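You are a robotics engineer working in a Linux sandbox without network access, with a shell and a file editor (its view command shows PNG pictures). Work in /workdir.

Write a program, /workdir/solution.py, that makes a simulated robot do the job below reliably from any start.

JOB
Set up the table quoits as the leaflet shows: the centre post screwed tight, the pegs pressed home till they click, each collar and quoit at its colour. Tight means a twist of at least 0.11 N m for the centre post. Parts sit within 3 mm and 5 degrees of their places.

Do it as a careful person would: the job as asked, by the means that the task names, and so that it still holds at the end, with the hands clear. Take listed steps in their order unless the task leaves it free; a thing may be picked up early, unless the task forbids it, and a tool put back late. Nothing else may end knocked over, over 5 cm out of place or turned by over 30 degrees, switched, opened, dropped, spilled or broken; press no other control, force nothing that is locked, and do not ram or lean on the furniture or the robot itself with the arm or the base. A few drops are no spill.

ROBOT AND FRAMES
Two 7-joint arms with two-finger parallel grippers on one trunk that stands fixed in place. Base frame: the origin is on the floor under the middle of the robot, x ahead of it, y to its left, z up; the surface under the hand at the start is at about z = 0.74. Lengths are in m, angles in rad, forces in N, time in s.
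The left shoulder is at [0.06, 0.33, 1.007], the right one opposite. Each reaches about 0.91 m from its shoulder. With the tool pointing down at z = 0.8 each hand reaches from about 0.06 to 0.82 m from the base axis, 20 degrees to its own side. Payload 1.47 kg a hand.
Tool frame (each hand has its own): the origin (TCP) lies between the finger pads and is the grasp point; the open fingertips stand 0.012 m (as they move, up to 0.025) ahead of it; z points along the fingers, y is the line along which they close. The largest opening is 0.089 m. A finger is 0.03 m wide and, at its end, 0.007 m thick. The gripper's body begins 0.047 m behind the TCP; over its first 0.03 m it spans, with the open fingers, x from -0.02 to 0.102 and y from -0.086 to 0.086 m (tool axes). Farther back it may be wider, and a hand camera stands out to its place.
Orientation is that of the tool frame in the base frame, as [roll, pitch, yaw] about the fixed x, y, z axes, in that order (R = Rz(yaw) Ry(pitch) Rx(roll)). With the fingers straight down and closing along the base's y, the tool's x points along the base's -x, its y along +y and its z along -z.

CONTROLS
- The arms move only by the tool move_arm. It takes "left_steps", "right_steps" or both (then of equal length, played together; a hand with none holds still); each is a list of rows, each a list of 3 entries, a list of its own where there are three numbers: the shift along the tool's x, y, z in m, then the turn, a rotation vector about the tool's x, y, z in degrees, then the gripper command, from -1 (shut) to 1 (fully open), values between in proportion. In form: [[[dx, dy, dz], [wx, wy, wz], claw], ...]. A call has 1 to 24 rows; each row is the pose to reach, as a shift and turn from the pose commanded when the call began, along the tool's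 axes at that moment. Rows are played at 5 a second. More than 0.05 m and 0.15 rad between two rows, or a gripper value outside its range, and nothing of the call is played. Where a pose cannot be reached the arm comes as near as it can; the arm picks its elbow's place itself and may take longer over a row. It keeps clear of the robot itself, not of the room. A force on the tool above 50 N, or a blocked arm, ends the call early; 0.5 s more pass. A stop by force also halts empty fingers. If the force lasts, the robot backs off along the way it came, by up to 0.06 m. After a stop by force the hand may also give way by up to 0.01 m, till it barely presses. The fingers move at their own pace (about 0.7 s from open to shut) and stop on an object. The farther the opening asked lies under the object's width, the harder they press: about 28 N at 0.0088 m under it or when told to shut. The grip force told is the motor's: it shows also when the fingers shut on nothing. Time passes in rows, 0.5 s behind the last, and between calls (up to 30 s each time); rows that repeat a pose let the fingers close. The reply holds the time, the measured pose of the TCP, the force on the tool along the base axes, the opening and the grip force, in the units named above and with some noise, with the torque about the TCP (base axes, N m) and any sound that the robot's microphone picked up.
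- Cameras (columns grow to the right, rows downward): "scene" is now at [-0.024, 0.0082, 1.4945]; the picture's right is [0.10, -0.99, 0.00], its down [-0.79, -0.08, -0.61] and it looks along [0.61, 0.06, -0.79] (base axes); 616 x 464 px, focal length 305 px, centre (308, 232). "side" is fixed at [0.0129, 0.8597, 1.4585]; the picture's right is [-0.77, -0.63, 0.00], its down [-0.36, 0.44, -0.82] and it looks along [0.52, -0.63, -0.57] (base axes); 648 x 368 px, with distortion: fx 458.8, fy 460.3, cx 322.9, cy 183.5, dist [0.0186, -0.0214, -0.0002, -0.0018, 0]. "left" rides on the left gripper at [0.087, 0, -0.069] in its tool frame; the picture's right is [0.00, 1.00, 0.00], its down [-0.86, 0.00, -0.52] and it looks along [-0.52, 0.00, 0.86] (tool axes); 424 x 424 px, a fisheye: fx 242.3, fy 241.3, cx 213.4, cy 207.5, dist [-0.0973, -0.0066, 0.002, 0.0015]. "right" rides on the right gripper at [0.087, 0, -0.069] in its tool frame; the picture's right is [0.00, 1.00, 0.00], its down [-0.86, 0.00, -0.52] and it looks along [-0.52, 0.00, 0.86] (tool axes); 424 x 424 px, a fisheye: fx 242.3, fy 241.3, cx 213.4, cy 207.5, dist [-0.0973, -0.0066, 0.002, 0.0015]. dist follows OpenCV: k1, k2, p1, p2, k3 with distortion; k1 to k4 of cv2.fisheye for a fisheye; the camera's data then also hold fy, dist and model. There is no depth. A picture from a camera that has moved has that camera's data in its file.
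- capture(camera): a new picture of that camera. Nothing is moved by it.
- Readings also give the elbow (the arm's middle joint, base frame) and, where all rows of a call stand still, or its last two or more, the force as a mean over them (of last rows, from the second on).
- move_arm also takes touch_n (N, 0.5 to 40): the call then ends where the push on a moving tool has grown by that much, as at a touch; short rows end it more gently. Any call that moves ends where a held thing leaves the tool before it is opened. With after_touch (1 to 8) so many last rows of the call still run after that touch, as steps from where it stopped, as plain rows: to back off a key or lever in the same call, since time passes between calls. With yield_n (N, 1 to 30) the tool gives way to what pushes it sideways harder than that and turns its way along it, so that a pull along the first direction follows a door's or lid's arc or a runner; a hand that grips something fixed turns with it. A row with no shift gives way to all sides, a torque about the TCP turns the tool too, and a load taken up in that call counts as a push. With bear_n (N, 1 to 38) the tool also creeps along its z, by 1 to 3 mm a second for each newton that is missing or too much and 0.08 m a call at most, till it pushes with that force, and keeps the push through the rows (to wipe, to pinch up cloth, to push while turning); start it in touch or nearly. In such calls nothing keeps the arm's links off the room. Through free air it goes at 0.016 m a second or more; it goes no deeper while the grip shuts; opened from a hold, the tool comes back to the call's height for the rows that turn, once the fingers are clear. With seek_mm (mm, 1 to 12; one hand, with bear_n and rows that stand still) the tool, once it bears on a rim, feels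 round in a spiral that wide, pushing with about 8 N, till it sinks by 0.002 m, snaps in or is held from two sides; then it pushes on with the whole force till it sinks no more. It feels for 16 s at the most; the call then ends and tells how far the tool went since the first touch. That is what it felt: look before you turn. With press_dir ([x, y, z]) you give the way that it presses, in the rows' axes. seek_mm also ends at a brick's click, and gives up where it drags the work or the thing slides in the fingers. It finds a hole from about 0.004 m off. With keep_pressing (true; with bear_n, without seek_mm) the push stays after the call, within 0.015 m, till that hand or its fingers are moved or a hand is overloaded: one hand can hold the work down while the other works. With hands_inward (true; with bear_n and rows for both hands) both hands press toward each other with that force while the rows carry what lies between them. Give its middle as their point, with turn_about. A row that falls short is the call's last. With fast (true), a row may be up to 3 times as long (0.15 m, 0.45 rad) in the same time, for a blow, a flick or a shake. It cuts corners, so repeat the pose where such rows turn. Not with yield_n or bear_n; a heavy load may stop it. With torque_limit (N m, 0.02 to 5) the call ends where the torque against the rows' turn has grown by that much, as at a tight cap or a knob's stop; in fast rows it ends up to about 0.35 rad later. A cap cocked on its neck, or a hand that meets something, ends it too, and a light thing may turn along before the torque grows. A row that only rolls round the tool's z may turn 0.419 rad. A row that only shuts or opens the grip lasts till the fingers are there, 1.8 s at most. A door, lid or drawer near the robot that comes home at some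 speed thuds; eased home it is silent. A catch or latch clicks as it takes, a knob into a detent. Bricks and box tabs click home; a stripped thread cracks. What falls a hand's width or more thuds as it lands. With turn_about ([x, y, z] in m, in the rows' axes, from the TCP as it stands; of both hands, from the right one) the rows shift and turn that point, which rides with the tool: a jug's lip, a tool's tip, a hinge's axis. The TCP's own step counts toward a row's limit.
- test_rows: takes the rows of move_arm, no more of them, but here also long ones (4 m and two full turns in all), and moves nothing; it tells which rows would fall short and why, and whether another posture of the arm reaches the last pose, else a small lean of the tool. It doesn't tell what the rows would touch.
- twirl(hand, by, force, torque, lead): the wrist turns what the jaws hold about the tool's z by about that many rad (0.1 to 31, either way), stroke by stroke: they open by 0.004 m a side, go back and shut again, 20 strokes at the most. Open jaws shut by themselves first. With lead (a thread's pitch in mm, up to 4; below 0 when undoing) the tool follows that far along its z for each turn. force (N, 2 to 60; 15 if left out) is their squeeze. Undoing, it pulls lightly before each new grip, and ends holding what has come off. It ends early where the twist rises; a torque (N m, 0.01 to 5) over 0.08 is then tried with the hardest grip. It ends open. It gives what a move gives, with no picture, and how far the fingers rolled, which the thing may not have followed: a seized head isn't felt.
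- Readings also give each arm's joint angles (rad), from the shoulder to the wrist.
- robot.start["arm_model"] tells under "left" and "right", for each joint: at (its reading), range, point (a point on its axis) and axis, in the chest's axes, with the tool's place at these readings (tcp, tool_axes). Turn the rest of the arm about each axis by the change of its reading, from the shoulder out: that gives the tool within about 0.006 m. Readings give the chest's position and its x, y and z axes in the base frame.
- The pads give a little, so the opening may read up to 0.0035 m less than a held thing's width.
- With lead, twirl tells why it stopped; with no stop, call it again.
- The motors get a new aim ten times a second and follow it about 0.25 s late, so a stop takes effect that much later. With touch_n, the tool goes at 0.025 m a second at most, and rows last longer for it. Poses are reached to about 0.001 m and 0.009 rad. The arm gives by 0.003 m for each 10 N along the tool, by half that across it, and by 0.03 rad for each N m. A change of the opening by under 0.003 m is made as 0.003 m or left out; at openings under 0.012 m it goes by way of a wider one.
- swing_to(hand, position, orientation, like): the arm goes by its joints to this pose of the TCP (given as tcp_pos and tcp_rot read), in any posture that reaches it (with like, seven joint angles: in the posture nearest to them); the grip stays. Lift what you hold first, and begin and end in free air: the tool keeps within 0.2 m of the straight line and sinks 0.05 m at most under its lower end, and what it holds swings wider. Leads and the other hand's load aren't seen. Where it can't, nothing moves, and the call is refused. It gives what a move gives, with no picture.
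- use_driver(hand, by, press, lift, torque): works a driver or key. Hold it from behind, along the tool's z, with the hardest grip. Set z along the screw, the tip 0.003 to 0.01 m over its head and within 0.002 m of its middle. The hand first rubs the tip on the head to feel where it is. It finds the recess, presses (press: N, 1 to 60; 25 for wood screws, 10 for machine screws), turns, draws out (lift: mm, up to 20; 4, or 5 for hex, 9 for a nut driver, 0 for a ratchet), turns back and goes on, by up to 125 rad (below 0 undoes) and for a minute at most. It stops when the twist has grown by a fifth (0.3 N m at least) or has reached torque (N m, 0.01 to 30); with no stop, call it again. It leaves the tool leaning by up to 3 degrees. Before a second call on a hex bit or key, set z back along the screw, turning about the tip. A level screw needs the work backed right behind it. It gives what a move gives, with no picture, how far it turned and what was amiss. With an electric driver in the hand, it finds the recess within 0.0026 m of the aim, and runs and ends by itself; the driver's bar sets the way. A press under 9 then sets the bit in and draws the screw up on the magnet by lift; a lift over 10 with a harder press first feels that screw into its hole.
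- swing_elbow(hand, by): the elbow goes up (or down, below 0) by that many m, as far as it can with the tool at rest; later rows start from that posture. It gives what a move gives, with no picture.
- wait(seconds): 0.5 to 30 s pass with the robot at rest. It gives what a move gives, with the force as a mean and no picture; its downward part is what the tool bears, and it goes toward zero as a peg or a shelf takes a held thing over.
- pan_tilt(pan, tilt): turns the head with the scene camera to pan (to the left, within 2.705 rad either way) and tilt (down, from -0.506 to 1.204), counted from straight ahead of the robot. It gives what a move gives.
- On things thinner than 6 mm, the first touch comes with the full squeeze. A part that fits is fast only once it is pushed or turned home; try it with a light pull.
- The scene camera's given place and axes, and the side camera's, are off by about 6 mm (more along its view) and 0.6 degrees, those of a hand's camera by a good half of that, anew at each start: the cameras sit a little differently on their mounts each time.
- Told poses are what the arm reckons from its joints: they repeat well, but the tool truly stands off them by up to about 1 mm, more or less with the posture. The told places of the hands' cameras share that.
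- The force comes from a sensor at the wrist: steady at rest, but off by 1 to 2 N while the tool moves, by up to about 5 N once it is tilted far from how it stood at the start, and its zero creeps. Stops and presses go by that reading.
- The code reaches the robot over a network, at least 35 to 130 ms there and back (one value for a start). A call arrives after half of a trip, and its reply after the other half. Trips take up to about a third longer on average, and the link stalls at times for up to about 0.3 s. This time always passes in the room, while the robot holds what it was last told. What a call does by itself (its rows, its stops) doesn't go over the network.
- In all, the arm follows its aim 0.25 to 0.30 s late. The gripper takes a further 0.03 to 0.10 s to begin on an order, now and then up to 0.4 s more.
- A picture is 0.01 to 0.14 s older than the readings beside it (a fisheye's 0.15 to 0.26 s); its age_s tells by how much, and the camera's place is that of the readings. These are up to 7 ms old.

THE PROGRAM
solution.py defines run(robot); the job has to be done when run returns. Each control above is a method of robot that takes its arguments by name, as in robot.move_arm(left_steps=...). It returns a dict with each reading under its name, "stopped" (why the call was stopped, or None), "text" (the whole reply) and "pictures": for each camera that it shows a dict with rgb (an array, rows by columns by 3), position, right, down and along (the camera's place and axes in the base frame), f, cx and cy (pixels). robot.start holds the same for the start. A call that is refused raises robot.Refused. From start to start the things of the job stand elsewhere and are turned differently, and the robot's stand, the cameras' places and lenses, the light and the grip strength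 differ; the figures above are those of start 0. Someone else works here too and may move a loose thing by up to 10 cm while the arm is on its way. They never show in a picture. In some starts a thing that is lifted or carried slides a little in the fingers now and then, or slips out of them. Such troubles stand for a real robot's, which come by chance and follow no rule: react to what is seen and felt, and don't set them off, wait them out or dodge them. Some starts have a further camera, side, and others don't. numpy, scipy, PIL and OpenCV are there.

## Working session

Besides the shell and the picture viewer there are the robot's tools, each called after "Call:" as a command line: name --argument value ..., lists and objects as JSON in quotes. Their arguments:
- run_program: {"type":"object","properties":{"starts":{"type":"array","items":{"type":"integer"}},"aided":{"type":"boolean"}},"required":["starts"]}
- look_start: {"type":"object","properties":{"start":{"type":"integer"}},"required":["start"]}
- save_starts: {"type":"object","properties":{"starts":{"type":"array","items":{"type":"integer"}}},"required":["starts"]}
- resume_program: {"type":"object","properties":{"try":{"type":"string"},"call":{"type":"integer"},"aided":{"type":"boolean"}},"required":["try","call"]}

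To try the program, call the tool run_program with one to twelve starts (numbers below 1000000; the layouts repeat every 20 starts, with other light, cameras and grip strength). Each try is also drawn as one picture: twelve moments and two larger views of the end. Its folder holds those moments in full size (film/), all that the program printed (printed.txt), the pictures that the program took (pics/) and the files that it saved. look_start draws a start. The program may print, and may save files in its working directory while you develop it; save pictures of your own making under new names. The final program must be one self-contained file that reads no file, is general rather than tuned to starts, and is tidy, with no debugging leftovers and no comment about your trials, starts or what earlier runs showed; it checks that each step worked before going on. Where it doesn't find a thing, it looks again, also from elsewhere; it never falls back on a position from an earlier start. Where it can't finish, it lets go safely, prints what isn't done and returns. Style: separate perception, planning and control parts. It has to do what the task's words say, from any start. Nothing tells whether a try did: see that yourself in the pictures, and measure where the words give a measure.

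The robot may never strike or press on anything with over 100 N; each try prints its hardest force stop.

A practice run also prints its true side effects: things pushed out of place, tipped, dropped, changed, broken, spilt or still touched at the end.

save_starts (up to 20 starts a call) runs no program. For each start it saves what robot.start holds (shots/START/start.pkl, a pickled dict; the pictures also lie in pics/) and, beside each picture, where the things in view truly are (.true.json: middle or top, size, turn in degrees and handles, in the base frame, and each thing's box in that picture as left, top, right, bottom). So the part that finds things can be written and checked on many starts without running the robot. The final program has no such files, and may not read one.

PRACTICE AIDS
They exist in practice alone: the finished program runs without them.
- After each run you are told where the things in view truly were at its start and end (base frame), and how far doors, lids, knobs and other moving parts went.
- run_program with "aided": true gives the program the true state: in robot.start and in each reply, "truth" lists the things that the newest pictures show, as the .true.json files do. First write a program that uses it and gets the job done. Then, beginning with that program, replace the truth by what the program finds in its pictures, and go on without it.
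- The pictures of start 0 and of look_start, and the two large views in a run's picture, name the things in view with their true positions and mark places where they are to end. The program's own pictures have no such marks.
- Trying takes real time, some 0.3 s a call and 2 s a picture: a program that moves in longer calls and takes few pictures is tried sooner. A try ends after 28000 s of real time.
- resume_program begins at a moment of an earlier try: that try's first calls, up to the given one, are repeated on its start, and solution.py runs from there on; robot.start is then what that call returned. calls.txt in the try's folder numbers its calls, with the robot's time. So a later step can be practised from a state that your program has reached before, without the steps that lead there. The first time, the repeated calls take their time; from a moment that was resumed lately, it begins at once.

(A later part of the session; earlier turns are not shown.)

Call:
run_program --starts '[146,147,148,149,150,151]'

```text
start 146: the program ran to its end; ended at 845 s after 476 calls; force stops 0; side effects: none; picture: runs/052_start146/film.png
truly, at the start (base frame, m): lower cross bar middle [0.605, 0.1, 0.757], turned -90.0 degrees; upper cross bar middle [0.475, 0.415, 0.758], turned -90.0 degrees; red collar middle [0.56, 0.361, 0.754], turned -90.0 degrees; red quoit middle [0.64, -0.393, 0.745], turned 91.0 degrees; blue collar middle [0.507, 0.595, 0.746], turned 39.0 degrees; blue quoit middle [0.495, -0.104, 0.753], turned 24.0 degrees; yellow collar middle [0.604, 0.307, 0.754], turned 150.0 degrees; yellow quoit middle [0.603, -0.231, 0.753], turned 3.0 degrees; green collar middle [0.56, 0.415, 0.754], turned -90.0 degrees; green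 quoit middle [0.404, -0.208, 0.75], turned -126.0 degrees; white collar middle [0.56, 0.469, 0.754], turned -90.0 degrees; white quoit middle [0.589, -0.102, 0.753], turned 37.0 degrees; centre post middle [0.645, 0.31, 0.79], turned -90.0 degrees; peg middle [0.645, 0.515, 0.788], turned -90.0 degrees; peg middle [0.645, 0.465, 0.788], turned -90.0 degrees; peg middle [0.645, 0.415, 0.788], turned -90.0 degrees
truly, at the end (base frame, m): lower cross bar middle [0.6, 0.099, 0.757], turned -91.0 degrees; upper cross bar middle [0.6, 0.099, 0.75], turned 0.0 degrees; red collar middle [0.601, 0.188, 0.767], turned -101.0 degrees; red quoit middle [0.601, 0.19, 0.766], turned -149.0 degrees; blue collar middle [0.599, 0.009, 0.767], turned -21.0 degrees; blue quoit middle [0.6, 0.008, 0.766], turned 34.0 degrees; yellow collar middle [0.509, 0.1, 0.766], turned 128.0 degrees; yellow quoit middle [0.51, 0.1, 0.765], turned 33.0 degrees; green collar middle [0.69, 0.098, 0.766], turned -171.0 degrees; green quoit middle [0.69, 0.098, 0.765], turned -146.0 degrees; white collar middle [0.6, 0.099, 0.766], turned -131.0 degrees; white quoit middle [0.599, 0.098, 0.766], turned 163.0 degrees; centre post middle [0.6, 0.099, 0.802], turned -130.0 degrees; peg middle [0.601, 0.189, 0.785], turned -121.0 degrees; peg middle [0.509, 0.1, 0.786], turned -170.0 degrees; peg middle [0.69, 0.098, 0.785], turned -172.0 degrees
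The table quoits are set up.

start 147: the program ran to its end; ended at 1255 s after 671 calls; force stops 0; side effects: none; picture: runs/052_start147/film.png
truly, at the start (base frame, m): lower cross bar middle [0.605, 0.05, 0.757], turned -90.0 degrees; upper cross bar middle [0.438, 0.38, 0.758], turned -97.0 degrees; red collar middle [0.601, 0.312, 0.754], turned -20.0 degrees; red quoit middle [0.594, -0.389, 0.753], turned -160.0 degrees; blue collar middle [0.623, 0.572, 0.746], turned -174.0 degrees; blue quoit middle [0.487, -0.272, 0.753], turned 77.0 degrees; yellow collar middle [0.603, 0.247, 0.754], turned 158.0 degrees; yellow quoit middle [0.581, -0.294, 0.753], turned -93.0 degrees; green collar middle [0.573, 0.371, 0.754], turned 156.0 degrees; green quoit middle [0.456, -0.359, 0.753], turned 95.0 degrees; white collar middle [0.56, 0.419, 0.754], turned -90.0 degrees; white quoit middle [0.619, -0.216, 0.753], turned -30.0 degrees; centre post middle [0.645, 0.26, 0.79], turned -90.0 degrees; peg middle [0.645, 0.465, 0.788], turned -90.0 degrees; peg middle [0.645, 0.415, 0.788], turned -90.0 degrees; peg middle [0.645, 0.365, 0.788], turned -90.0 degrees
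truly, at the end (base frame, m): lower cross bar middle [0.603, 0.056, 0.757], turned -89.0 degrees; upper cross bar middle [0.603, 0.056, 0.75], turned 1.0 degrees; red collar middle [0.602, 0.146, 0.767], turned -41.0 degrees; red quoit middle [0.602, 0.146, 0.766], turned -31.0 degrees; blue collar middle [0.604, -0.034, 0.767], turned 127.0 degrees; blue quoit middle [0.604, -0.034, 0.766], turned 100.0 degrees; yellow collar middle [0.514, 0.055, 0.766], turned 137.0 degrees; yellow quoit middle [0.513, 0.054, 0.765], turned -63.0 degrees; green collar middle [0.694, 0.056, 0.766], turned -177.0 degrees; green quoit middle [0.695, 0.057, 0.765], turned 15.0 degrees; white collar middle [0.603, 0.056, 0.766], turned -136.0 degrees; white quoit middle [0.604, 0.055, 0.766], turned 112.0 degrees; centre post middle [0.603, 0.056, 0.802], turned -129.0 degrees; peg middle [0.513, 0.055, 0.785], turned -128.0 degrees; peg middle [0.694, 0.057, 0.785], turned -159.0 degrees; peg middle [0.602, 0.146, 0.786], turned -159.0 degrees
Setback while trying to put in the peg for green: the peg for green left the fingers.
Setback while trying to put on the blue collar: the blue collar is not where it was.
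Setback while trying to put on the blue collar: no hand can take the blue collar.
Setback while trying to put on the green quoit: the green quoit left the fingers.
The table quoits are set up.

start 148: the program ran to its end; ended at 981 s after 535 calls; force stops 0; side effects: none; picture: runs/052_start148/film.png
truly, at the start (base frame, m): lower cross bar middle [0.605, 0.1, 0.757], turned -90.0 degrees; upper cross bar middle [0.437, 0.508, 0.758], turned 103.0 degrees; red collar middle [0.537, 0.361, 0.754], turned -95.0 degrees; red quoit middle [0.536, -0.326, 0.753], turned 135.0 degrees; blue collar middle [0.632, 0.609, 0.746], turned -86.0 degrees; blue quoit middle [0.487, -0.121, 0.753], turned 142.0 degrees; yellow collar middle [0.502, 0.286, 0.754], turned -131.0 degrees; yellow quoit middle [0.603, -0.205, 0.753], turned -86.0 degrees; green collar middle [0.542, 0.415, 0.754], turned -95.0 degrees; green quoit middle [0.429, -0.248, 0.753], turned 76.0 degrees; white collar middle [0.546, 0.468, 0.754], turned -95.0 degrees; white quoit middle [0.575, -0.104, 0.753], turned 75.0 degrees; centre post middle [0.618, 0.303, 0.79], turned -95.0 degrees; peg middle [0.635, 0.507, 0.788], turned -95.0 degrees; peg middle [0.631, 0.457, 0.788], turned -95.0 degrees; peg middle [0.627, 0.407, 0.788], turned -95.0 degrees
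truly, at the end (base frame, m): lower cross bar middle [0.603, 0.103, 0.757], turned -89.0 degrees; upper cross bar middle [0.603, 0.103, 0.75], turned 1.0 degrees; red collar middle [0.602, 0.193, 0.767], turned -114.0 degrees; red quoit middle [0.601, 0.194, 0.766], turned 106.0 degrees; blue collar middle [0.605, 0.013, 0.767], turned -140.0 degrees; blue quoit middle [0.605, 0.012, 0.766], turned 163.0 degrees; yellow collar middle [0.514, 0.1, 0.766], turned -147.0 degrees; yellow quoit middle [0.515, 0.101, 0.765], turned -55.0 degrees; green collar middle [0.693, 0.104, 0.766], turned 77.0 degrees; green quoit middle [0.693, 0.104, 0.765], turned -13.0 degrees; white collar middle [0.603, 0.103, 0.766], turned -129.0 degrees; white quoit middle [0.603, 0.102, 0.766], turned -141.0 degrees; centre post middle [0.603, 0.103, 0.802], turned -133.0 degrees; peg middle [0.602, 0.193, 0.785], turned -124.0 degrees; peg middle [0.513, 0.1, 0.786], turned -173.0 degrees; peg middle [0.693, 0.104, 0.785], turned 145.0 degrees
Setback while trying to put on the white quoit: the white quoit is not where it was.
The table quoits are set up.

start 149: the program ran to its end; ended at 1306 s after 676 calls; force stops 1, the hardest at 50 N; side effects: none; picture: runs/052_start149/film.png
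truly, at the start (base frame, m): lower cross bar middle [0.605, 0.05, 0.757], turned -90.0 degrees; upper cross bar middle [0.58, 0.581, 0.75], turned -2.0 degrees; red collar middle [0.602, 0.336, 0.754], turned 93.0 degrees; red quoit middle [0.633, -0.412, 0.751], turned 126.0 degrees; blue collar middle [0.501, 0.459, 0.754], turned -144.0 degrees; blue quoit middle [0.492, -0.166, 0.753], turned -179.0 degrees; yellow collar middle [0.574, 0.23, 0.754], turned 46.0 degrees; yellow quoit middle [0.611, -0.303, 0.753], turned 124.0 degrees; green collar middle [0.521, 0.358, 0.754], turned -153.0 degrees; green quoit middle [0.489, -0.256, 0.753], turned 17.0 degrees; white collar middle [0.585, 0.404, 0.754], turned -17.0 degrees; white quoit middle [0.622, -0.157, 0.753], turned -77.0 degrees; centre post middle [0.646, 0.253, 0.79], turned -87.0 degrees; peg middle [0.634, 0.457, 0.788], turned -87.0 degrees; peg middle [0.637, 0.408, 0.788], turned -87.0 degrees; peg middle [0.64, 0.358, 0.788], turned -87.0 degrees
truly, at the end (base frame, m): lower cross bar middle [0.588, 0.06, 0.757], turned -97.0 degrees; upper cross bar middle [0.588, 0.06, 0.75], turned -6.0 degrees; red collar middle [0.599, 0.149, 0.767], turned 76.0 degrees; red quoit middle [0.598, 0.15, 0.766], turned -139.0 degrees; blue collar middle [0.577, -0.029, 0.767], turned 167.0 degrees; blue quoit middle [0.578, -0.03, 0.766], turned -165.0 degrees; yellow collar middle [0.499, 0.069, 0.766], turned 31.0 degrees; yellow quoit middle [0.5, 0.07, 0.765], turned 167.0 degrees; green collar middle [0.678, 0.05, 0.766], turned 176.0 degrees; green quoit middle [0.678, 0.05, 0.765], turned 41.0 degrees; white collar middle [0.588, 0.06, 0.766], turned -45.0 degrees; white quoit middle [0.588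, 0.06, 0.766], turned -73.0 degrees; centre post middle [0.588, 0.06, 0.802], turned -132.0 degrees; peg middle [0.499, 0.07, 0.786], turned -135.0 degrees; peg middle [0.599, 0.149, 0.785], turned 173.0 degrees; peg middle [0.678, 0.051, 0.785], turned -173.0 degrees
Setback while trying to put in the peg for yellow: the peg for yellow does not seem to be at its place.
Setback while trying to put in the peg for red: the peg for red is not where it was.
Setback while trying to put on the blue collar: the blue collar left the fingers.
Setback while trying to put on the yellow collar: the yellow collar left the fingers.
The table quoits are set up.

start 150: the program ran to its end; ended at 1049 s after 577 calls; force stops 0; side effects: none; picture: runs/052_start150/film.png
truly, at the start (base frame, m): lower cross bar middle [0.705, 0.1, 0.757], turned -90.0 degrees; upper cross bar middle [0.824, 0.433, 0.75], turned -90.0 degrees; red collar middle [0.655, 0.378, 0.754], turned -83.0 degrees; red quoit middle [0.702, -0.371, 0.753], turned 29.0 degrees; blue collar middle [0.749, 0.638, 0.746], turned -44.0 degrees; blue quoit middle [0.589, -0.142, 0.753], turned -78.0 degrees; yellow collar middle [0.662, 0.325, 0.754], turned -83.0 degrees; yellow quoit middle [0.699, -0.266, 0.753], turned -111.0 degrees; green collar middle [0.648, 0.432, 0.754], turned -83.0 degrees; green quoit middle [0.585, -0.252, 0.753], turned 36.0 degrees; white collar middle [0.597, 0.473, 0.754], turned -106.0 degrees; white quoit middle [0.755, -0.17, 0.753], turned -38.0 degrees; centre post middle [0.746, 0.339, 0.79], turned -83.0 degrees; peg middle [0.72, 0.542, 0.788], turned -83.0 degrees; peg middle [0.726, 0.492, 0.788], turned -83.0 degrees; peg middle [0.732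, 0.443, 0.788], turned -83.0 degrees
truly, at the end (base frame, m): lower cross bar middle [0.705, 0.103, 0.757], turned -91.0 degrees; upper cross bar middle [0.704, 0.102, 0.75], turned -1.0 degrees; red collar middle [0.706, 0.193, 0.767], turned -93.0 degrees; red quoit middle [0.706, 0.193, 0.766], turned 27.0 degrees; blue collar middle [0.704, 0.012, 0.767], turned -97.0 degrees; blue quoit middle [0.704, 0.013, 0.766], turned -67.0 degrees; yellow collar middle [0.614, 0.104, 0.766], turned -44.0 degrees; yellow quoit middle [0.615, 0.103, 0.765], turned -82.0 degrees; green collar middle [0.794, 0.102, 0.766], turned -178.0 degrees; green quoit middle [0.795, 0.102, 0.765], turned 6.0 degrees; white collar middle [0.704, 0.103, 0.766], turned -126.0 degrees; white quoit middle [0.704, 0.102, 0.766], turned -10.0 degrees; centre post middle [0.705, 0.103, 0.802], turned -123.0 degrees; peg middle [0.706, 0.192, 0.785], turned -113.0 degrees; peg middle [0.614, 0.103, 0.785], turned -164.0 degrees; peg middle [0.794, 0.101, 0.785], turned -154.0 degrees
Setback while trying to put on the red quoit: the fingers shut to 0.0000 m on the red quoit.
The table quoits are set up.

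start 151: the program ran to its end; ended at 931 s after 517 calls; force stops 0; side effects: none; picture: runs/052_start151/film.png
truly, at the start (base frame, m): lower cross bar middle [0.655, 0.1, 0.757], turned -90.0 degrees; upper cross bar middle [0.534, 0.442, 0.758], turned 115.0 degrees; red collar middle [0.65, 0.355, 0.754], turned 80.0 degrees; red quoit middle [0.642, -0.345, 0.753], turned -42.0 degrees; blue collar middle [0.733, 0.608, 0.746], turned 179.0 degrees; blue quoit middle [0.453, -0.133, 0.752], turned 103.0 degrees; yellow collar middle [0.675, 0.286, 0.754], turned -104.0 degrees; yellow quoit middle [0.649, -0.237, 0.753], turned -63.0 degrees; green collar middle [0.632, 0.407, 0.754], turned -89.0 degrees; green quoit middle [0.497, -0.283, 0.753], turned -173.0 degrees; white collar middle [0.649, 0.458, 0.754], turned -34.0 degrees; white quoit middle [0.607, -0.151, 0.753], turned -79.0 degrees; centre post middle [0.719, 0.304, 0.79], turned -89.0 degrees; peg middle [0.714, 0.509, 0.788], turned -89.0 degrees; peg middle [0.715, 0.459, 0.788], turned -89.0 degrees; peg middle [0.717, 0.409, 0.788], turned -89.0 degrees
truly, at the end (base frame, m): lower cross bar middle [0.657, 0.107, 0.757], turned -87.0 degrees; upper cross bar middle [0.657, 0.107, 0.75], turned 4.0 degrees; red collar middle [0.652, 0.197, 0.767], turned 63.0 degrees; red quoit middle [0.652, 0.197, 0.766], turned 93.0 degrees; blue collar middle [0.663, 0.018, 0.767], turned 129.0 degrees; blue quoit middle [0.663, 0.018, 0.766], turned -157.0 degrees; yellow collar middle [0.567, 0.101, 0.766], turned -133.0 degrees; yellow quoit middle [0.568, 0.101, 0.765], turned -29.0 degrees; green collar middle [0.747, 0.113, 0.766], turned -57.0 degrees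; green quoit middle [0.748, 0.114, 0.765], turned -170.0 degrees; white collar middle [0.657, 0.108, 0.766], turned -61.0 degrees; white quoit middle [0.658, 0.108, 0.766], turned -67.0 degrees; centre post middle [0.657, 0.107, 0.802], turned -145.0 degrees; peg middle [0.652, 0.197, 0.785], turned -117.0 degrees; peg middle [0.567, 0.101, 0.785], turned -154.0 degrees; peg middle [0.747, 0.113, 0.785], turned -174.0 degrees
The table quoits are set up.
```

```bash
cd /workdir; awk '$2>380 && $2<620' runs/052_start149/calls.txt | awk '{printf "%s:%s%s ", $1,$2,($4=="capture"?"c":"")}'; echo; ls runs/052_start149/film; cat chk.py | head -30
```

```text
206:380.6 207:383.5 208:384.9 209:386.3 210:388.0 211:389.2 212:390.4 213:391.6 214:392.8 215:394.0 216:395.2 217:396.4 218:397.6 219:398.8 220:400.1 221:401.2 222:402.4 223:403.5 224:405.1 225:405.1c 226:409.4 227:409.5c 228:410.9 229:412.9 230:413.0c 231:414.5 232:416.7 233:418.1 234:419.5 235:419.6c 236:425.1 237:425.9 238:426.0c 239:427.9 240:427.9c 241:429.4 242:432.3 243:433.7 244:435.1 245:436.8 246:454.0 247:455.2 248:456.4 249:457.6 250:458.8 251:460.0 252:461.2 253:462.4 254:463.6 255:464.8 256:465.9 257:467.6 258:467.7c 259:472.0 260:475.6 261:475.7c 262:480.6 263:480.6c 264:484.9 265:488.1 266:488.2c 267:490.6 268:490.7c 269:493.3 270:493.4c 271:498.9 272:498.9c 273:501.4 274:501.5c 275:527.4 276:527.4c 277:529.0 278:531.0 279:531.1c 280:532.6 281:534.8 282:535.8 283:537.2 284:537.2c 285:542.7 286:544.0 287:544.0c 288:545.5 289:546.9 290:548.3 291:550.1 292:550.2c 293:551.7 294:553.1 295:556.0 296:557.4 297:558.8 298:560.2 299:566.7 300:567.9 301:569.1 302:570.3 303:571.5 304:572.5 305:574.1 306:574.3c 307:580.4 308:581.8 309:586.5 310:586.5c 311:591.3 312:594.9 313:595.0c 314:599.8 315:599.9c 316:604.1 317:605.7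 318:608.9 319:609.0c 320:611.5 321:611.5c 322:614.2 323:614.3c 324:619.8 325:619.8c 
00_0s.png
01_43s.png
02_84s.png
03_136s.png
04_199s.png
05_290s.png
06_400s.png
07_586s.png
08_807s.png
09_950s.png
10_1111s.png
11_1306s.png
"""chk.py < 'truly, at the end' lines: offsets of the parts from their seats on the cross"""
import re, sys, numpy as np
for l in sys.stdin:
    T = [(n.strip(), np.array(c.split(','), float), float(y)) for n, c, y in re.findall(r'([a-z ]+) middle \[(.*?)\], turned (-?[\d.]+)', l)]
    if not T: continue
    d = {n: (c, y) for n, c, y in T}; o, yaw = d['upper cross bar']; a = np.radians(yaw)
    S = {'blue': (0, -.09), 'green': (.09, 0), 'yellow': (-.09, 0), 'red': (0, .09), 'white': (0, 0)}
    S = {k: o[:2] + np.array([[np.cos(a), -np.sin(a)], [np.sin(a), np.cos(a)]]) @ v for k, v in S.items()}
    print(max((round(1000 * np.linalg.norm(d[k + ' ' + w][0][:2] - S[k]), 1), k, w) for k in S for w in ('collar', 'quoit')), sorted({c[2] for n, c, y in T}))
```

View /workdir/runs/052_start149/film.png

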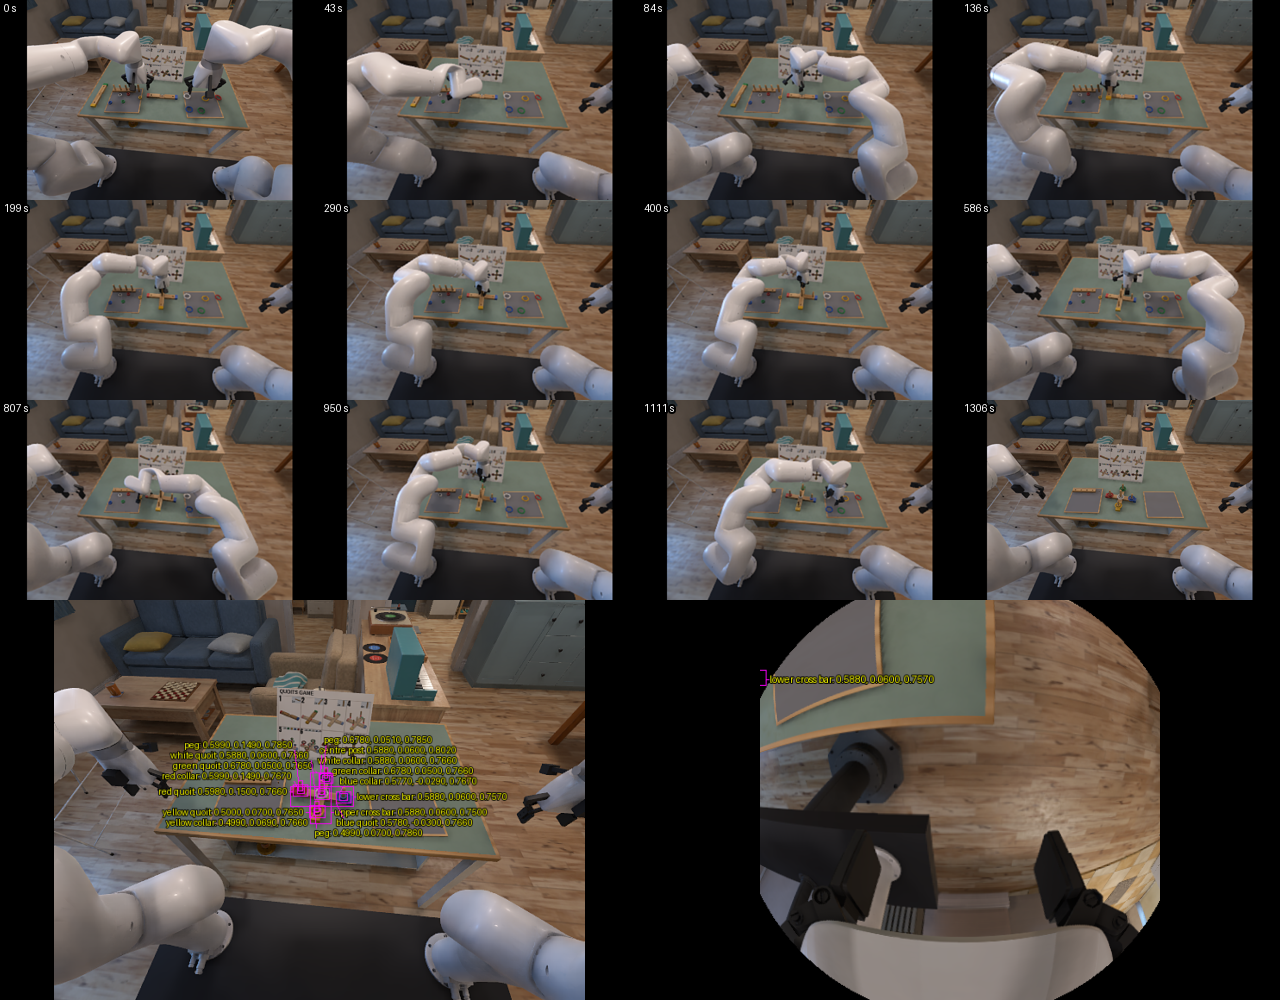

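Call:
run_program --starts '[152,153,154,155,156,157]'

```text
start 152: the program ran to its end; ended at 1143 s after 606 calls; force stops 0; side effects: none; picture: runs/053_start152/film.png
truly, at the start (base frame, m): lower cross bar middle [0.605, 0.15, 0.757], turned -90.0 degrees; upper cross bar middle [0.432, 0.467, 0.758], turned 103.0 degrees; red collar middle [0.56, 0.411, 0.754], turned -90.0 degrees; red quoit middle [0.527, -0.384, 0.745], turned 177.0 degrees; blue collar middle [0.577, 0.659, 0.746], turned -61.0 degrees; blue quoit middle [0.46, -0.078, 0.753], turned 46.0 degrees; yellow collar middle [0.56, 0.357, 0.754], turned -90.0 degrees; yellow quoit middle [0.602, -0.201, 0.753], turned -83.0 degrees; green collar middle [0.548, 0.46, 0.754], turned -145.0 degrees; green quoit middle [0.476, -0.187, 0.753], turned -167.0 degrees; white collar middle [0.56, 0.519, 0.754], turned -90.0 degrees; white quoit middle [0.595, -0.066, 0.753], turned -96.0 degrees; centre post middle [0.645, 0.36, 0.79], turned -90.0 degrees; peg middle [0.645, 0.565, 0.788], turned -90.0 degrees; peg middle [0.645, 0.515, 0.788], turned -90.0 degrees; peg middle [0.645, 0.465, 0.788], turned -90.0 degrees
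truly, at the end (base frame, m): lower cross bar middle [0.604, 0.157, 0.757], turned -91.0 degrees; upper cross bar middle [0.604, 0.158, 0.75], turned -1.0 degrees; red collar middle [0.606, 0.247, 0.767], turned -113.0 degrees; red quoit middle [0.605, 0.248, 0.766], turned 166.0 degrees; blue collar middle [0.603, 0.068, 0.767], turned -121.0 degrees; blue quoit middle [0.604, 0.067, 0.766], turned 35.0 degrees; yellow collar middle [0.514, 0.159, 0.766], turned -160.0 degrees; yellow quoit middle [0.515, 0.158, 0.765], turned -45.0 degrees; green collar middle [0.694, 0.157, 0.766], turned 95.0 degrees; green quoit middle [0.695, 0.157, 0.765], turned -167.0 degrees; white collar middle [0.604, 0.158, 0.766], turned -134.0 degrees; white quoit middle [0.604, 0.157, 0.766], turned -90.0 degrees; centre post middle [0.604, 0.157, 0.802], turned -118.0 degrees; peg middle [0.514, 0.159, 0.785], turned -130.0 degrees; peg middle [0.694, 0.157, 0.785], turned 179.0 degrees; peg middle [0.606, 0.247, 0.786], turned 8.0 degrees
Setback while trying to put in the peg for green: the peg for green left the fingers.
Setback while trying to put on the blue quoit: the blue quoit is not where it was.
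Setback while trying to put on the white quoit: the white quoit left the fingers.
The table quoits are set up.

start 153: the program ran to its end; ended at 929 s after 525 calls; force stops 0; side effects: none; picture: runs/053_start153/film.png
truly, at the start (base frame, m): lower cross bar middle [0.605, -0.05, 0.757], turned -90.0 degrees; upper cross bar middle [0.467, 0.29, 0.758], turned 98.0 degrees; red collar middle [0.605, 0.212, 0.754], turned -74.0 degrees; red quoit middle [0.73, -0.437, 0.745], turned 124.0 degrees; blue collar middle [0.608, 0.485, 0.746], turned -36.0 degrees; blue quoit middle [0.506, -0.25, 0.753], turned -175.0 degrees; yellow collar middle [0.594, 0.15, 0.754], turned -76.0 degrees; yellow quoit middle [0.578, -0.424, 0.753], turned 162.0 degrees; green collar middle [0.568, 0.263, 0.754], turned -94.0 degrees; green quoit middle [0.48, -0.428, 0.753], turned -90.0 degrees; white collar middle [0.603, 0.306, 0.754], turned 82.0 degrees; white quoit middle [0.602, -0.284, 0.753], turned -94.0 degrees; centre post middle [0.644, 0.152, 0.79], turned -94.0 degrees; peg middle [0.66, 0.357, 0.788], turned -94.0 degrees; peg middle [0.656, 0.307, 0.788], turned -94.0 degrees; peg middle [0.652, 0.257, 0.788], turned -94.0 degrees
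truly, at the end (base frame, m): lower cross bar middle [0.606, -0.045, 0.757], turned -91.0 degrees; upper cross bar middle [0.606, -0.044, 0.75], turned -1.0 degrees; red collar middle [0.607, 0.045, 0.767], turned -100.0 degrees; red quoit middle [0.607, 0.045, 0.766], turned 164.0 degrees; blue collar middle [0.605, -0.134, 0.767], turned -20.0 degrees; blue quoit middle [0.605, -0.134, 0.766], turned -164.0 degrees; yellow collar middle [0.516, -0.043, 0.766], turned -97.0 degrees; yellow quoit middle [0.516, -0.044, 0.765], turned -158.0 degrees; green collar middle [0.696, -0.045, 0.766], turned -35.0 degrees; green quoit middle [0.697, -0.045, 0.765], turned 50.0 degrees; white collar middle [0.606, -0.045, 0.766], turned 42.0 degrees; white quoit middle [0.607, -0.045, 0.766], turned -66.0 degrees; centre post middle [0.606, -0.045, 0.802], turned -135.0 degrees; peg middle [0.607, 0.046, 0.786], turned -126.0 degrees; peg middle [0.516, -0.043, 0.785], turned 174.0 degrees; peg middle [0.696, -0.045, 0.786], turned -67.0 degrees
The table quoits are set up.

start 154: the program ran to its end; ended at 972 s after 543 calls; force stops 0; side effects: none; picture: runs/053_start154/film.png
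truly, at the start (base frame, m): lower cross bar middle [0.605, 0.05, 0.757], turned -90.0 degrees; upper cross bar middle [0.8, 0.492, 0.75], turned 118.0 degrees; red collar middle [0.54, 0.313, 0.754], turned -93.0 degrees; red quoit middle [0.651, -0.356, 0.753], turned -156.0 degrees; blue collar middle [0.507, 0.584, 0.746], turned -126.0 degrees; blue quoit middle [0.474, -0.201, 0.753], turned 157.0 degrees; yellow collar middle [0.476, 0.245, 0.754], turned 158.0 degrees; yellow quoit middle [0.559, -0.284, 0.753], turned 79.0 degrees; green collar middle [0.582, 0.366, 0.754], turned -98.0 degrees; green quoit middle [0.431, -0.309, 0.75], turned -51.0 degrees; white collar middle [0.545, 0.421, 0.754], turned -93.0 degrees; white quoit middle [0.621, -0.164, 0.753], turned -120.0 degrees; centre post middle [0.622, 0.258, 0.79], turned -93.0 degrees; peg middle [0.633, 0.462, 0.788], turned -93.0 degrees; peg middle [0.63, 0.413, 0.788], turned -93.0 degrees; peg middle [0.628, 0.363, 0.788], turned -93.0 degrees
truly, at the end (base frame, m): lower cross bar middle [0.603, 0.055, 0.757], turned -90.0 degrees; upper cross bar middle [0.603, 0.055, 0.75], turned 0.0 degrees; red collar middle [0.604, 0.145, 0.767], turned -114.0 degrees; red quoit middle [0.603, 0.146, 0.766], turned -58.0 degrees; blue collar middle [0.603, -0.034, 0.767], turned 173.0 degrees; blue quoit middle [0.603, -0.035, 0.766], turned 176.0 degrees; yellow collar middle [0.513, 0.055, 0.766], turned 112.0 degrees; yellow quoit middle [0.514, 0.055, 0.765], turned 109.0 degrees; green collar middle [0.693, 0.055, 0.766], turned -119.0 degrees; green quoit middle [0.694, 0.056, 0.765], turned -80.0 degrees; white collar middle [0.603, 0.055, 0.766], turned -147.0 degrees; white quoit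 middle [0.604, 0.056, 0.766], turned -122.0 degrees; centre post middle [0.603, 0.055, 0.802], turned -132.0 degrees; peg middle [0.604, 0.145, 0.786], turned -124.0 degrees; peg middle [0.513, 0.055, 0.785], turned -174.0 degrees; peg middle [0.693, 0.055, 0.786], turned -164.0 degrees
Setback while trying to put on the red quoit: the red quoit is not where it was.
The table quoits are set up.

start 155: the program ran to its end; ended at 1797 s after 668 calls; force stops 0; side effects: none; picture: runs/053_start155/film.png
truly, at the start (base frame, m): lower cross bar middle [0.605, 0.0, 0.757], turned -90.0 degrees; upper cross bar middle [0.475, 0.315, 0.758], turned -90.0 degrees; red collar middle [0.59, 0.258, 0.754], turned 0.0 degrees; red quoit middle [0.618, -0.452, 0.753], turned -6.0 degrees; blue collar middle [0.578, 0.457, 0.752], turned 104.0 degrees; blue quoit middle [0.491, -0.27, 0.753], turned 147.0 degrees; yellow collar middle [0.56, 0.207, 0.754], turned -90.0 degrees; yellow quoit middle [0.613, -0.338, 0.753], turned -101.0 degrees; green collar middle [0.56, 0.315, 0.754], turned -90.0 degrees; green quoit middle [0.486, -0.369, 0.753], turned -46.0 degrees; white collar middle [0.6, 0.37, 0.754], turned -136.0 degrees; white quoit middle [0.629, -0.254, 0.753], turned -101.0 degrees; centre post middle [0.645, 0.21, 0.79], turned -90.0 degrees; peg middle [0.645, 0.415, 0.788], turned -90.0 degrees; peg middle [0.645, 0.365, 0.788], turned -90.0 degrees; peg middle [0.645, 0.315, 0.788], turned -90.0 degrees
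truly, at the end (base frame, m): lower cross bar middle [0.602, 0.005, 0.757], turned -94.0 degrees; upper cross bar middle [0.601, 0.006, 0.75], turned -3.0 degrees; red collar middle [0.589, 0.258, 0.754], turned 0.0 degrees; red quoit middle [0.618, -0.452, 0.753], turned -6.0 degrees; blue collar middle [0.577, 0.457, 0.752], turned 104.0 degrees; blue quoit middle [0.491, -0.27, 0.753], turned 147.0 degrees; yellow collar middle [0.559, 0.207, 0.754], turned -90.0 degrees; yellow quoit middle [0.613, -0.338, 0.753], turned -101.0 degrees; green collar middle [0.559, 0.315, 0.754], turned -90.0 degrees; green quoit middle [0.486, -0.369, 0.753], turned -46.0 degrees; white collar middle [0.599, 0.37, 0.754], turned -136.0 degrees; white quoit middle [0.629, -0.254, 0.753], turned -101.0 degrees; centre post middle [0.602, 0.005, 0.802], turned -132.0 degrees; peg middle [0.512, 0.011, 0.785], turned -133.0 degrees; peg middle [0.691, 0.0, 0.785], turned -153.0 degrees; peg middle [0.596, -0.085, 0.785], turned -84.0 degrees
Setback while trying to put in the peg for blue: the peg for blue left the fingers.
Setback while trying to put in the peg for red: no hand can take the peg for red.
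Setback while trying to put in the peg for red: no hand can take the peg for red.
Setback while trying to put in the peg for red: no hand can take the peg for red.
Setback while trying to put in the peg for red: the fingers shut to 0.0000 m on the peg for red.
Setback while trying to put in the peg for red: no hand can take the peg for red.
Setback while trying to put in the peg for red: no hand can take the peg for red.
Setback while trying to put in the peg for red: the fingers shut to 0.0000 m on the peg for red.
Setback while trying to put in the peg for red: no hand can take the peg for red.
Setback while trying to put in the peg for red: the peg for red is not where it was.
Stopped: 9 attempts to put in the peg for red have failed.
Not done: put in the peg for red; press home the peg for red; put on the blue collar; put on the green collar; put on the yellow collar; put on the red collar; put on the white collar; put on the blue quoit; put on the green quoit; put on the yellow quoit; put on the red quoit; put on the white quoit.

start 156: the program ran to its end; ended at 1157 s after 600 calls; force stops 0; side effects: none; picture: runs/053_start156/film.png
truly, at the start (base frame, m): lower cross bar middle [0.605, 0.05, 0.757], turned -90.0 degrees; upper cross bar middle [0.463, 0.395, 0.758], turned -96.0 degrees; red collar middle [0.629, 0.301, 0.754], turned -116.0 degrees; red quoit middle [0.55, -0.478, 0.745], turned 177.0 degrees; blue collar middle [0.594, 0.478, 0.754], turned -76.0 degrees; blue quoit middle [0.434, -0.188, 0.753], turned 110.0 degrees; yellow collar middle [0.645, 0.239, 0.754], turned -167.0 degrees; yellow quoit middle [0.586, -0.296, 0.753], turned -97.0 degrees; green collar middle [0.613, 0.358, 0.754], turned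 170.0 degrees; green quoit middle [0.453, -0.337, 0.753], turned 39.0 degrees; white collar middle [0.54, 0.384, 0.754], turned 45.0 degrees; white quoit middle [0.612, -0.199, 0.753], turned -58.0 degrees; centre post middle [0.683, 0.26, 0.79], turned -86.0 degrees; peg middle [0.668, 0.464, 0.788], turned -86.0 degrees; peg middle [0.672, 0.415, 0.788], turned -86.0 degrees; peg middle [0.675, 0.365, 0.788], turned -86.0 degrees
truly, at the end (base frame, m): lower cross bar middle [0.59, 0.069, 0.757], turned -86.0 degrees; upper cross bar middle [0.589, 0.069, 0.75], turned 4.0 degrees; red collar middle [0.583, 0.158, 0.767], turned -127.0 degrees; red quoit middle [0.582, 0.16, 0.766], turned 141.0 degrees; blue collar middle [0.596, -0.02, 0.767], turned -131.0 degrees; blue quoit middle [0.597, -0.02, 0.766], turned 96.0 degrees; yellow collar middle [0.5, 0.063, 0.766], turned 168.0 degrees; yellow quoit middle [0.5, 0.063, 0.765], turned -53.0 degrees; green collar middle [0.679, 0.076, 0.766], turned 132.0 degrees; green quoit middle [0.68, 0.076, 0.765], turned -177.0 degrees; white collar middle [0.59, 0.07, 0.766], turned 4.0 degrees; white quoit middle [0.59, 0.07, 0.766], turned -144.0 degrees; centre post middle [0.59, 0.069, 0.802], turned -120.0 degrees; peg middle [0.583, 0.159, 0.785], turned -142.0 degrees; peg middle [0.5, 0.063, 0.786], turned -174.0 degrees; peg middle [0.679, 0.076, 0.785], turned -162.0 degrees
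Setback while trying to put in the peg for red: the peg for red does not seem to be at its place.
The table quoits are set up.

start 157: the program ran to its end; ended at 908 s after 494 calls; force stops 0; side effects: none; picture: runs/053_start157/film.png
truly, at the start (base frame, m): lower cross bar middle [0.655, 0.1, 0.757], turned -90.0 degrees; upper cross bar middle [0.511, 0.498, 0.758], turned 74.0 degrees; red collar middle [0.61, 0.361, 0.754], turned -90.0 degrees; red quoit middle [0.575, -0.405, 0.745], turned -49.0 degrees; blue collar middle [0.7, 0.599, 0.746], turned -142.0 degrees; blue quoit middle [0.513, -0.154, 0.753], turned -82.0 degrees; yellow collar middle [0.627, 0.283, 0.754], turned -46.0 degrees; yellow quoit middle [0.614, -0.225, 0.753], turned -82.0 degrees; green collar middle [0.659, 0.405, 0.754], turned 9.0 degrees; green quoit middle [0.473, -0.267, 0.753], turned 13.0 degrees; white collar middle [0.61, 0.469, 0.754], turned -90.0 degrees; white quoit middle [0.634, -0.107, 0.753], turned -139.0 degrees; centre post middle [0.695, 0.31, 0.79], turned -90.0 degrees; peg middle [0.695, 0.515, 0.788], turned -90.0 degrees; peg middle [0.695, 0.465, 0.788], turned -90.0 degrees; peg middle [0.695, 0.415, 0.788], turned -90.0 degrees
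truly, at the end (base frame, m): lower cross bar middle [0.654, 0.107, 0.757], turned -92.0 degrees; upper cross bar middle [0.653, 0.107, 0.75], turned -2.0 degrees; red collar middle [0.657, 0.197, 0.767], turned -103.0 degrees; red quoit middle [0.656, 0.198, 0.766], turned 90.0 degrees; blue collar middle [0.65, 0.018, 0.767], turned 170.0 degrees; blue quoit middle [0.651, 0.017, 0.766], turned -65.0 degrees; yellow collar middle [0.564, 0.111, 0.766], turned -69.0 degrees; yellow quoit middle [0.565, 0.111, 0.765], turned -61.0 degrees; green collar middle [0.744, 0.104, 0.766], turned -44.0 degrees; green quoit middle [0.744, 0.104, 0.765], turned 10.0 degrees; white collar middle [0.654, 0.108, 0.766], turned -130.0 degrees; white quoit middle [0.653, 0.108, 0.766], turned 130.0 degrees; centre post middle [0.654, 0.107, 0.802], turned -130.0 degrees; peg middle [0.657, 0.197, 0.785], turned -123.0 degrees; peg middle [0.563, 0.111, 0.785], turned -162.0 degrees; peg middle [0.743, 0.104, 0.785], turned 161.0 degrees
The table quoits are set up.
```

```bash
cd /workdir && python3 - <<'EOF'
import glob
from PIL import Image, ImageDraw
f='runs/052_start149'
caps=[int(l.split()[0]) for l in open(f+'/calls.txt') if 'capture' in l]
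pics=sorted([n for n in glob.glob(f+'/pics/*.png') if not n.split('/')[-1].startswith('000')],key=lambda n:int(n.split('/')[-1].split('_')[0]))
m=dict(zip(caps,pics)); print(len(caps),len(pics))
want=[230,235,240,258,276,279,284,292,306]
W=Image.new('RGB',(424*3,424*3))
for i,k in enumerate(want):
    im=Image.open(m[k]).convert('RGB'); ImageDraw.Draw(im).text((4,4),str(k),fill=(255,255,0)); W.paste(im,(424*(i%3),424*(i//3)))
W.save('/tmp/m.png')
EOF
```

```text
162 162
```

View /tmp/m.png

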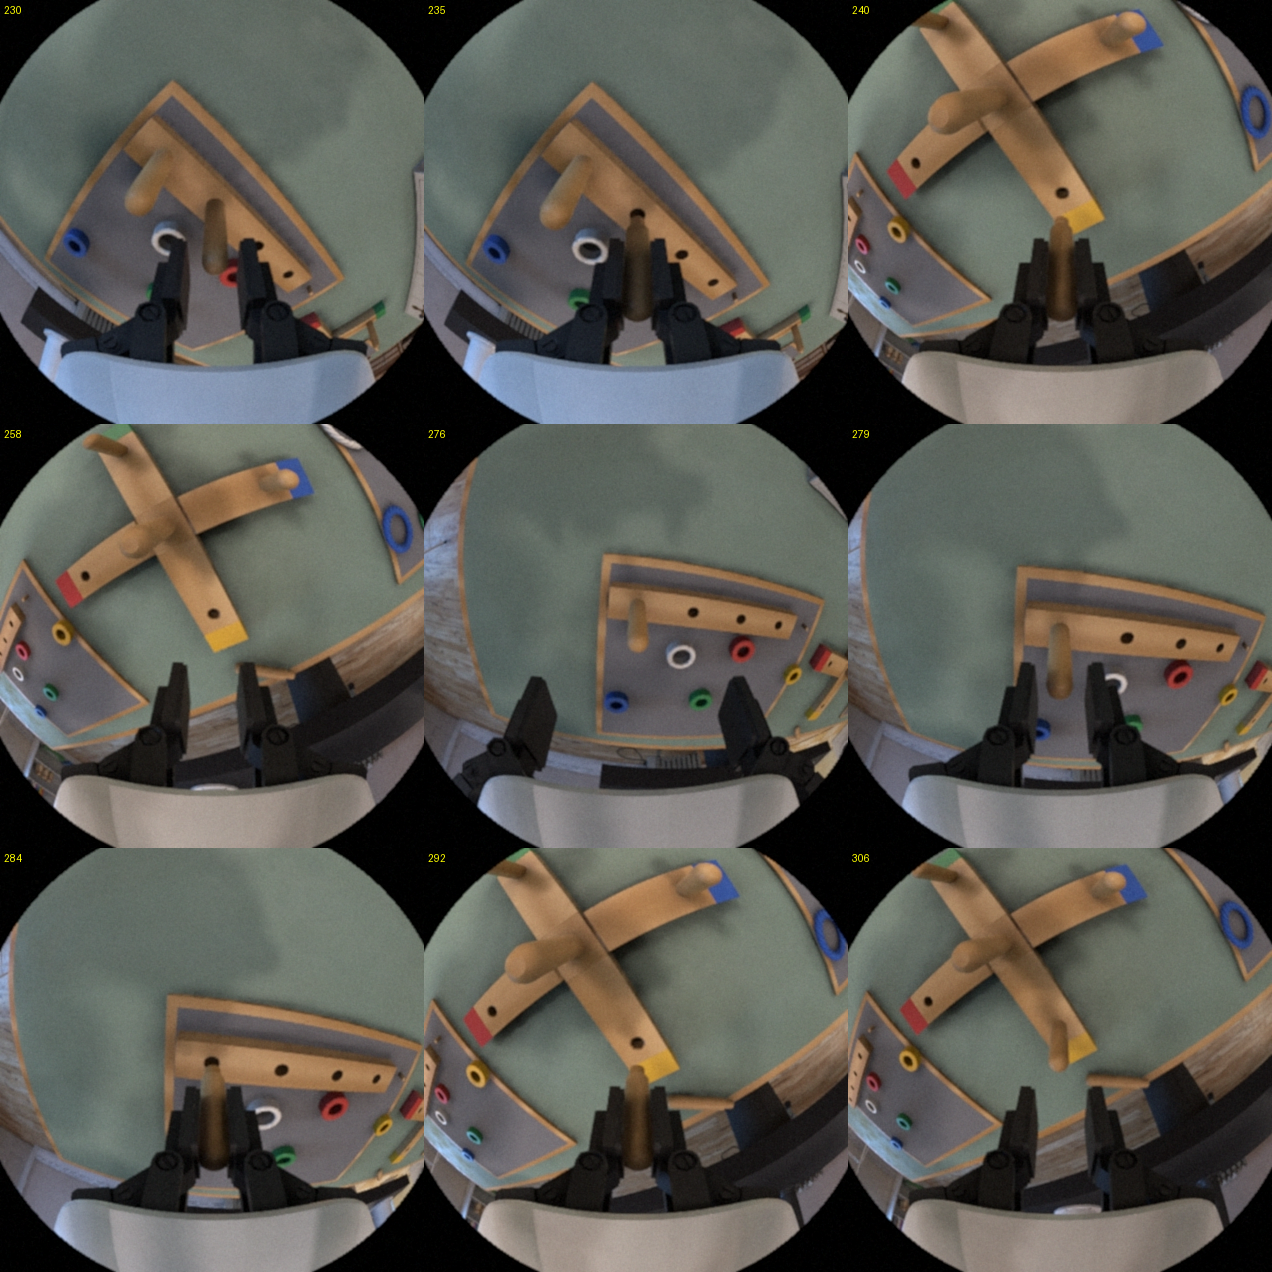

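```bash
cd /workdir; awk '$2>230 && $2<330' runs/053_start155/calls.txt | awk '{printf "%s:%s%s ", $1,$2,($4=="capture"?"c":"")}'; echo; awk '$2>440 && $2<600' runs/053_start156/calls.txt | awk '{printf "%s:%s%s ", $1,$2,($4=="capture"?"c":"")}'; cat > /tmp/probe_peck.py <<'EOF'
import numpy as np
from scipy.spatial.transform import Rotation
np.set_printoptions(precision=4, suppress=True)
def run(robot):
    def show(tag, r):
        T = r['truth']['things'] if isinstance(r['truth'], dict) else r['truth']
        p = np.array(r['left_tcp_pos'])
        t = min([t for t in T if 'peg' in t['name']], key=lambda t: np.linalg.norm(np.array(t['centre']) - p))
        b = [t for t in T if 'upper' in t['name']][0]
        ex = [l[:90] for l in r['text'].split('\n') if l.startswith(('heard', 'stop', 'the left'))]
        print(tag, p, 'F', r['left_force'], 'peg', t['centre'], 'tilt', t['tilt'], 'bar', b['centre'], b['yaw'], ex)
    print(robot.start['text'][-420:]); print(robot.start['left_tcp_rot'])
    show('start', robot.wait(seconds=0.5))
EOF
cp /tmp/probe_peck.py solution.py
```

```text
110:230.9 111:232.3 112:233.4 113:234.6 114:239.8 115:241.0 116:242.0 117:245.0 118:246.5 119:247.7 120:248.9 121:255.4 122:256.6 123:257.6 124:260.6 125:262.0 126:263.0 127:264.2 128:269.4 129:270.6 130:272.6 131:274.3 132:277.4 133:278.8 134:281.3 135:282.5 136:283.7 137:284.9 138:286.1 139:289.3 140:290.5 141:291.7 142:292.9 143:294.1 144:295.3 145:296.5 146:297.7 147:298.9 148:300.1 149:301.3 150:302.6 151:303.8 152:304.9 153:306.1 154:307.4 155:309.2 156:314.1 157:315.6 158:319.4 159:319.5c 160:321.1 161:323.1 162:323.2c 163:324.7 164:326.9 165:327.9 166:329.3 167:329.4c 
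231:440.2 232:441.4 233:442.8 234:442.9c 235:448.4 236:449.4 237:449.4c 238:450.9 239:452.7 240:452.8c 241:454.3 242:455.7 243:457.1 244:458.5 245:461.3 246:462.7 247:464.1 248:465.7 249:483.1 250:484.2 251:485.4 252:486.6 253:487.6 254:489.2 255:489.3c 256:493.4 257:493.4c 258:495.1 259:497.1 260:497.1c 261:498.6 262:500.8 263:501.8 264:503.2 265:503.2c 266:508.6 267:508.6c 268:510.1 269:511.9 270:512.0c 271:513.5 272:514.9 273:517.8 274:519.2 275:520.5 276:521.9 277:539.1 278:540.3 279:541.5 280:542.7 281:543.9 282:545.1 283:546.3 284:547.5 285:548.5 286:550.2 287:550.3c 288:554.4 289:558.0 290:558.1c 291:562.9 292:563.0c 293:567.2 294:570.4 295:570.5c 296:572.9 297:573.0c 298:575.6 299:575.7c 300:581.1 301:581.2c 302:583.6 303:583.7c 
```

Call:
resume_program --try "052_start149" --call 246 --aided true

```text
start 149: the program ran to its end; ended at 455 s after 1 calls; force stops 0; side effects: quoit peg1 is still touched; picture: runs/054_start149/film.png
truly, at the start (base frame, m): lower cross bar middle [0.605, 0.05, 0.757], turned -90.0 degrees; upper cross bar middle [0.58, 0.581, 0.75], turned -2.0 degrees; red collar middle [0.602, 0.336, 0.754], turned 93.0 degrees; red quoit middle [0.633, -0.412, 0.751], turned 126.0 degrees; blue collar middle [0.501, 0.459, 0.754], turned -144.0 degrees; blue quoit middle [0.492, -0.166, 0.753], turned -179.0 degrees; yellow collar middle [0.574, 0.23, 0.754], turned 46.0 degrees; yellow quoit middle [0.611, -0.303, 0.753], turned 124.0 degrees; green collar middle [0.521, 0.358, 0.754], turned -153.0 degrees; green quoit middle [0.489, -0.256, 0.753], turned 17.0 degrees; white collar middle [0.585, 0.404, 0.754], turned -17.0 degrees; white quoit middle [0.622, -0.157, 0.753], turned -77.0 degrees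; centre post middle [0.646, 0.253, 0.79], turned -87.0 degrees; peg middle [0.634, 0.457, 0.788], turned -87.0 degrees; peg middle [0.637, 0.408, 0.788], turned -87.0 degrees; peg middle [0.64, 0.358, 0.788], turned -87.0 degrees
truly, at the end (base frame, m): lower cross bar middle [0.594, 0.059, 0.757], turned -96.0 degrees; upper cross bar middle [0.594, 0.059, 0.75], turned -5.0 degrees; red collar middle [0.601, 0.336, 0.754], turned 93.0 degrees; red quoit middle [0.633, -0.412, 0.751], turned 126.0 degrees; blue collar middle [0.5, 0.459, 0.754], turned -145.0 degrees; blue quoit middle [0.492, -0.166, 0.753], turned -179.0 degrees; yellow collar middle [0.573, 0.23, 0.754], turned 46.0 degrees; yellow quoit middle [0.611, -0.303, 0.753], turned 124.0 degrees; green collar middle [0.52, 0.358, 0.754], turned -153.0 degrees; green quoit middle [0.489, -0.256, 0.753], turned 17.0 degrees; white collar middle [0.585, 0.404, 0.754], turned -17.0 degrees; white quoit middle [0.622, -0.157, 0.753], turned -77.0 degrees; centre post middle [0.594, 0.059, 0.802], turned -131.0 degrees; peg middle [0.634, 0.457, 0.788], turned -87.0 degrees; peg middle [0.513, 0.06, 0.793], turned -164.0 degrees; peg middle [0.683, 0.051, 0.785], turned -172.0 degrees
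_gripper_width: 0.089
right_gripper_force: 0.1
right_joint angles: [-0.56, -0.401, -0.023, 2.34, -0.007, 1.201, -0.579]
right_elbow: [0.0031, -0.2959, 1.2969]
left joints allow a turn about the tool's z of: [3.665, -3.142]
the left tool went since the first touch: [-0.0012, 0.0049, -0.0054]
chest position: [0.0, 0.0, 1.007]
chest axes: [[1.0, 0.0, 0.0], [0.0, 1.0, 0.0], [0.0, 0.0, 1.0]]
head pan, tilt: [0.103, 0.899]
[-3.133, 0.002, -0.539]
start [0.5123 0.0602 0.8138] F [2.6, 1.4, 5.3] peg [0.513, 0.06, 0.793] tilt 17 bar [0.594, 0.059, 0.75] -5.0 []
```

```bash
cd /workdir && cp old/final_052.py solution.py
```

```text
(no output)
```

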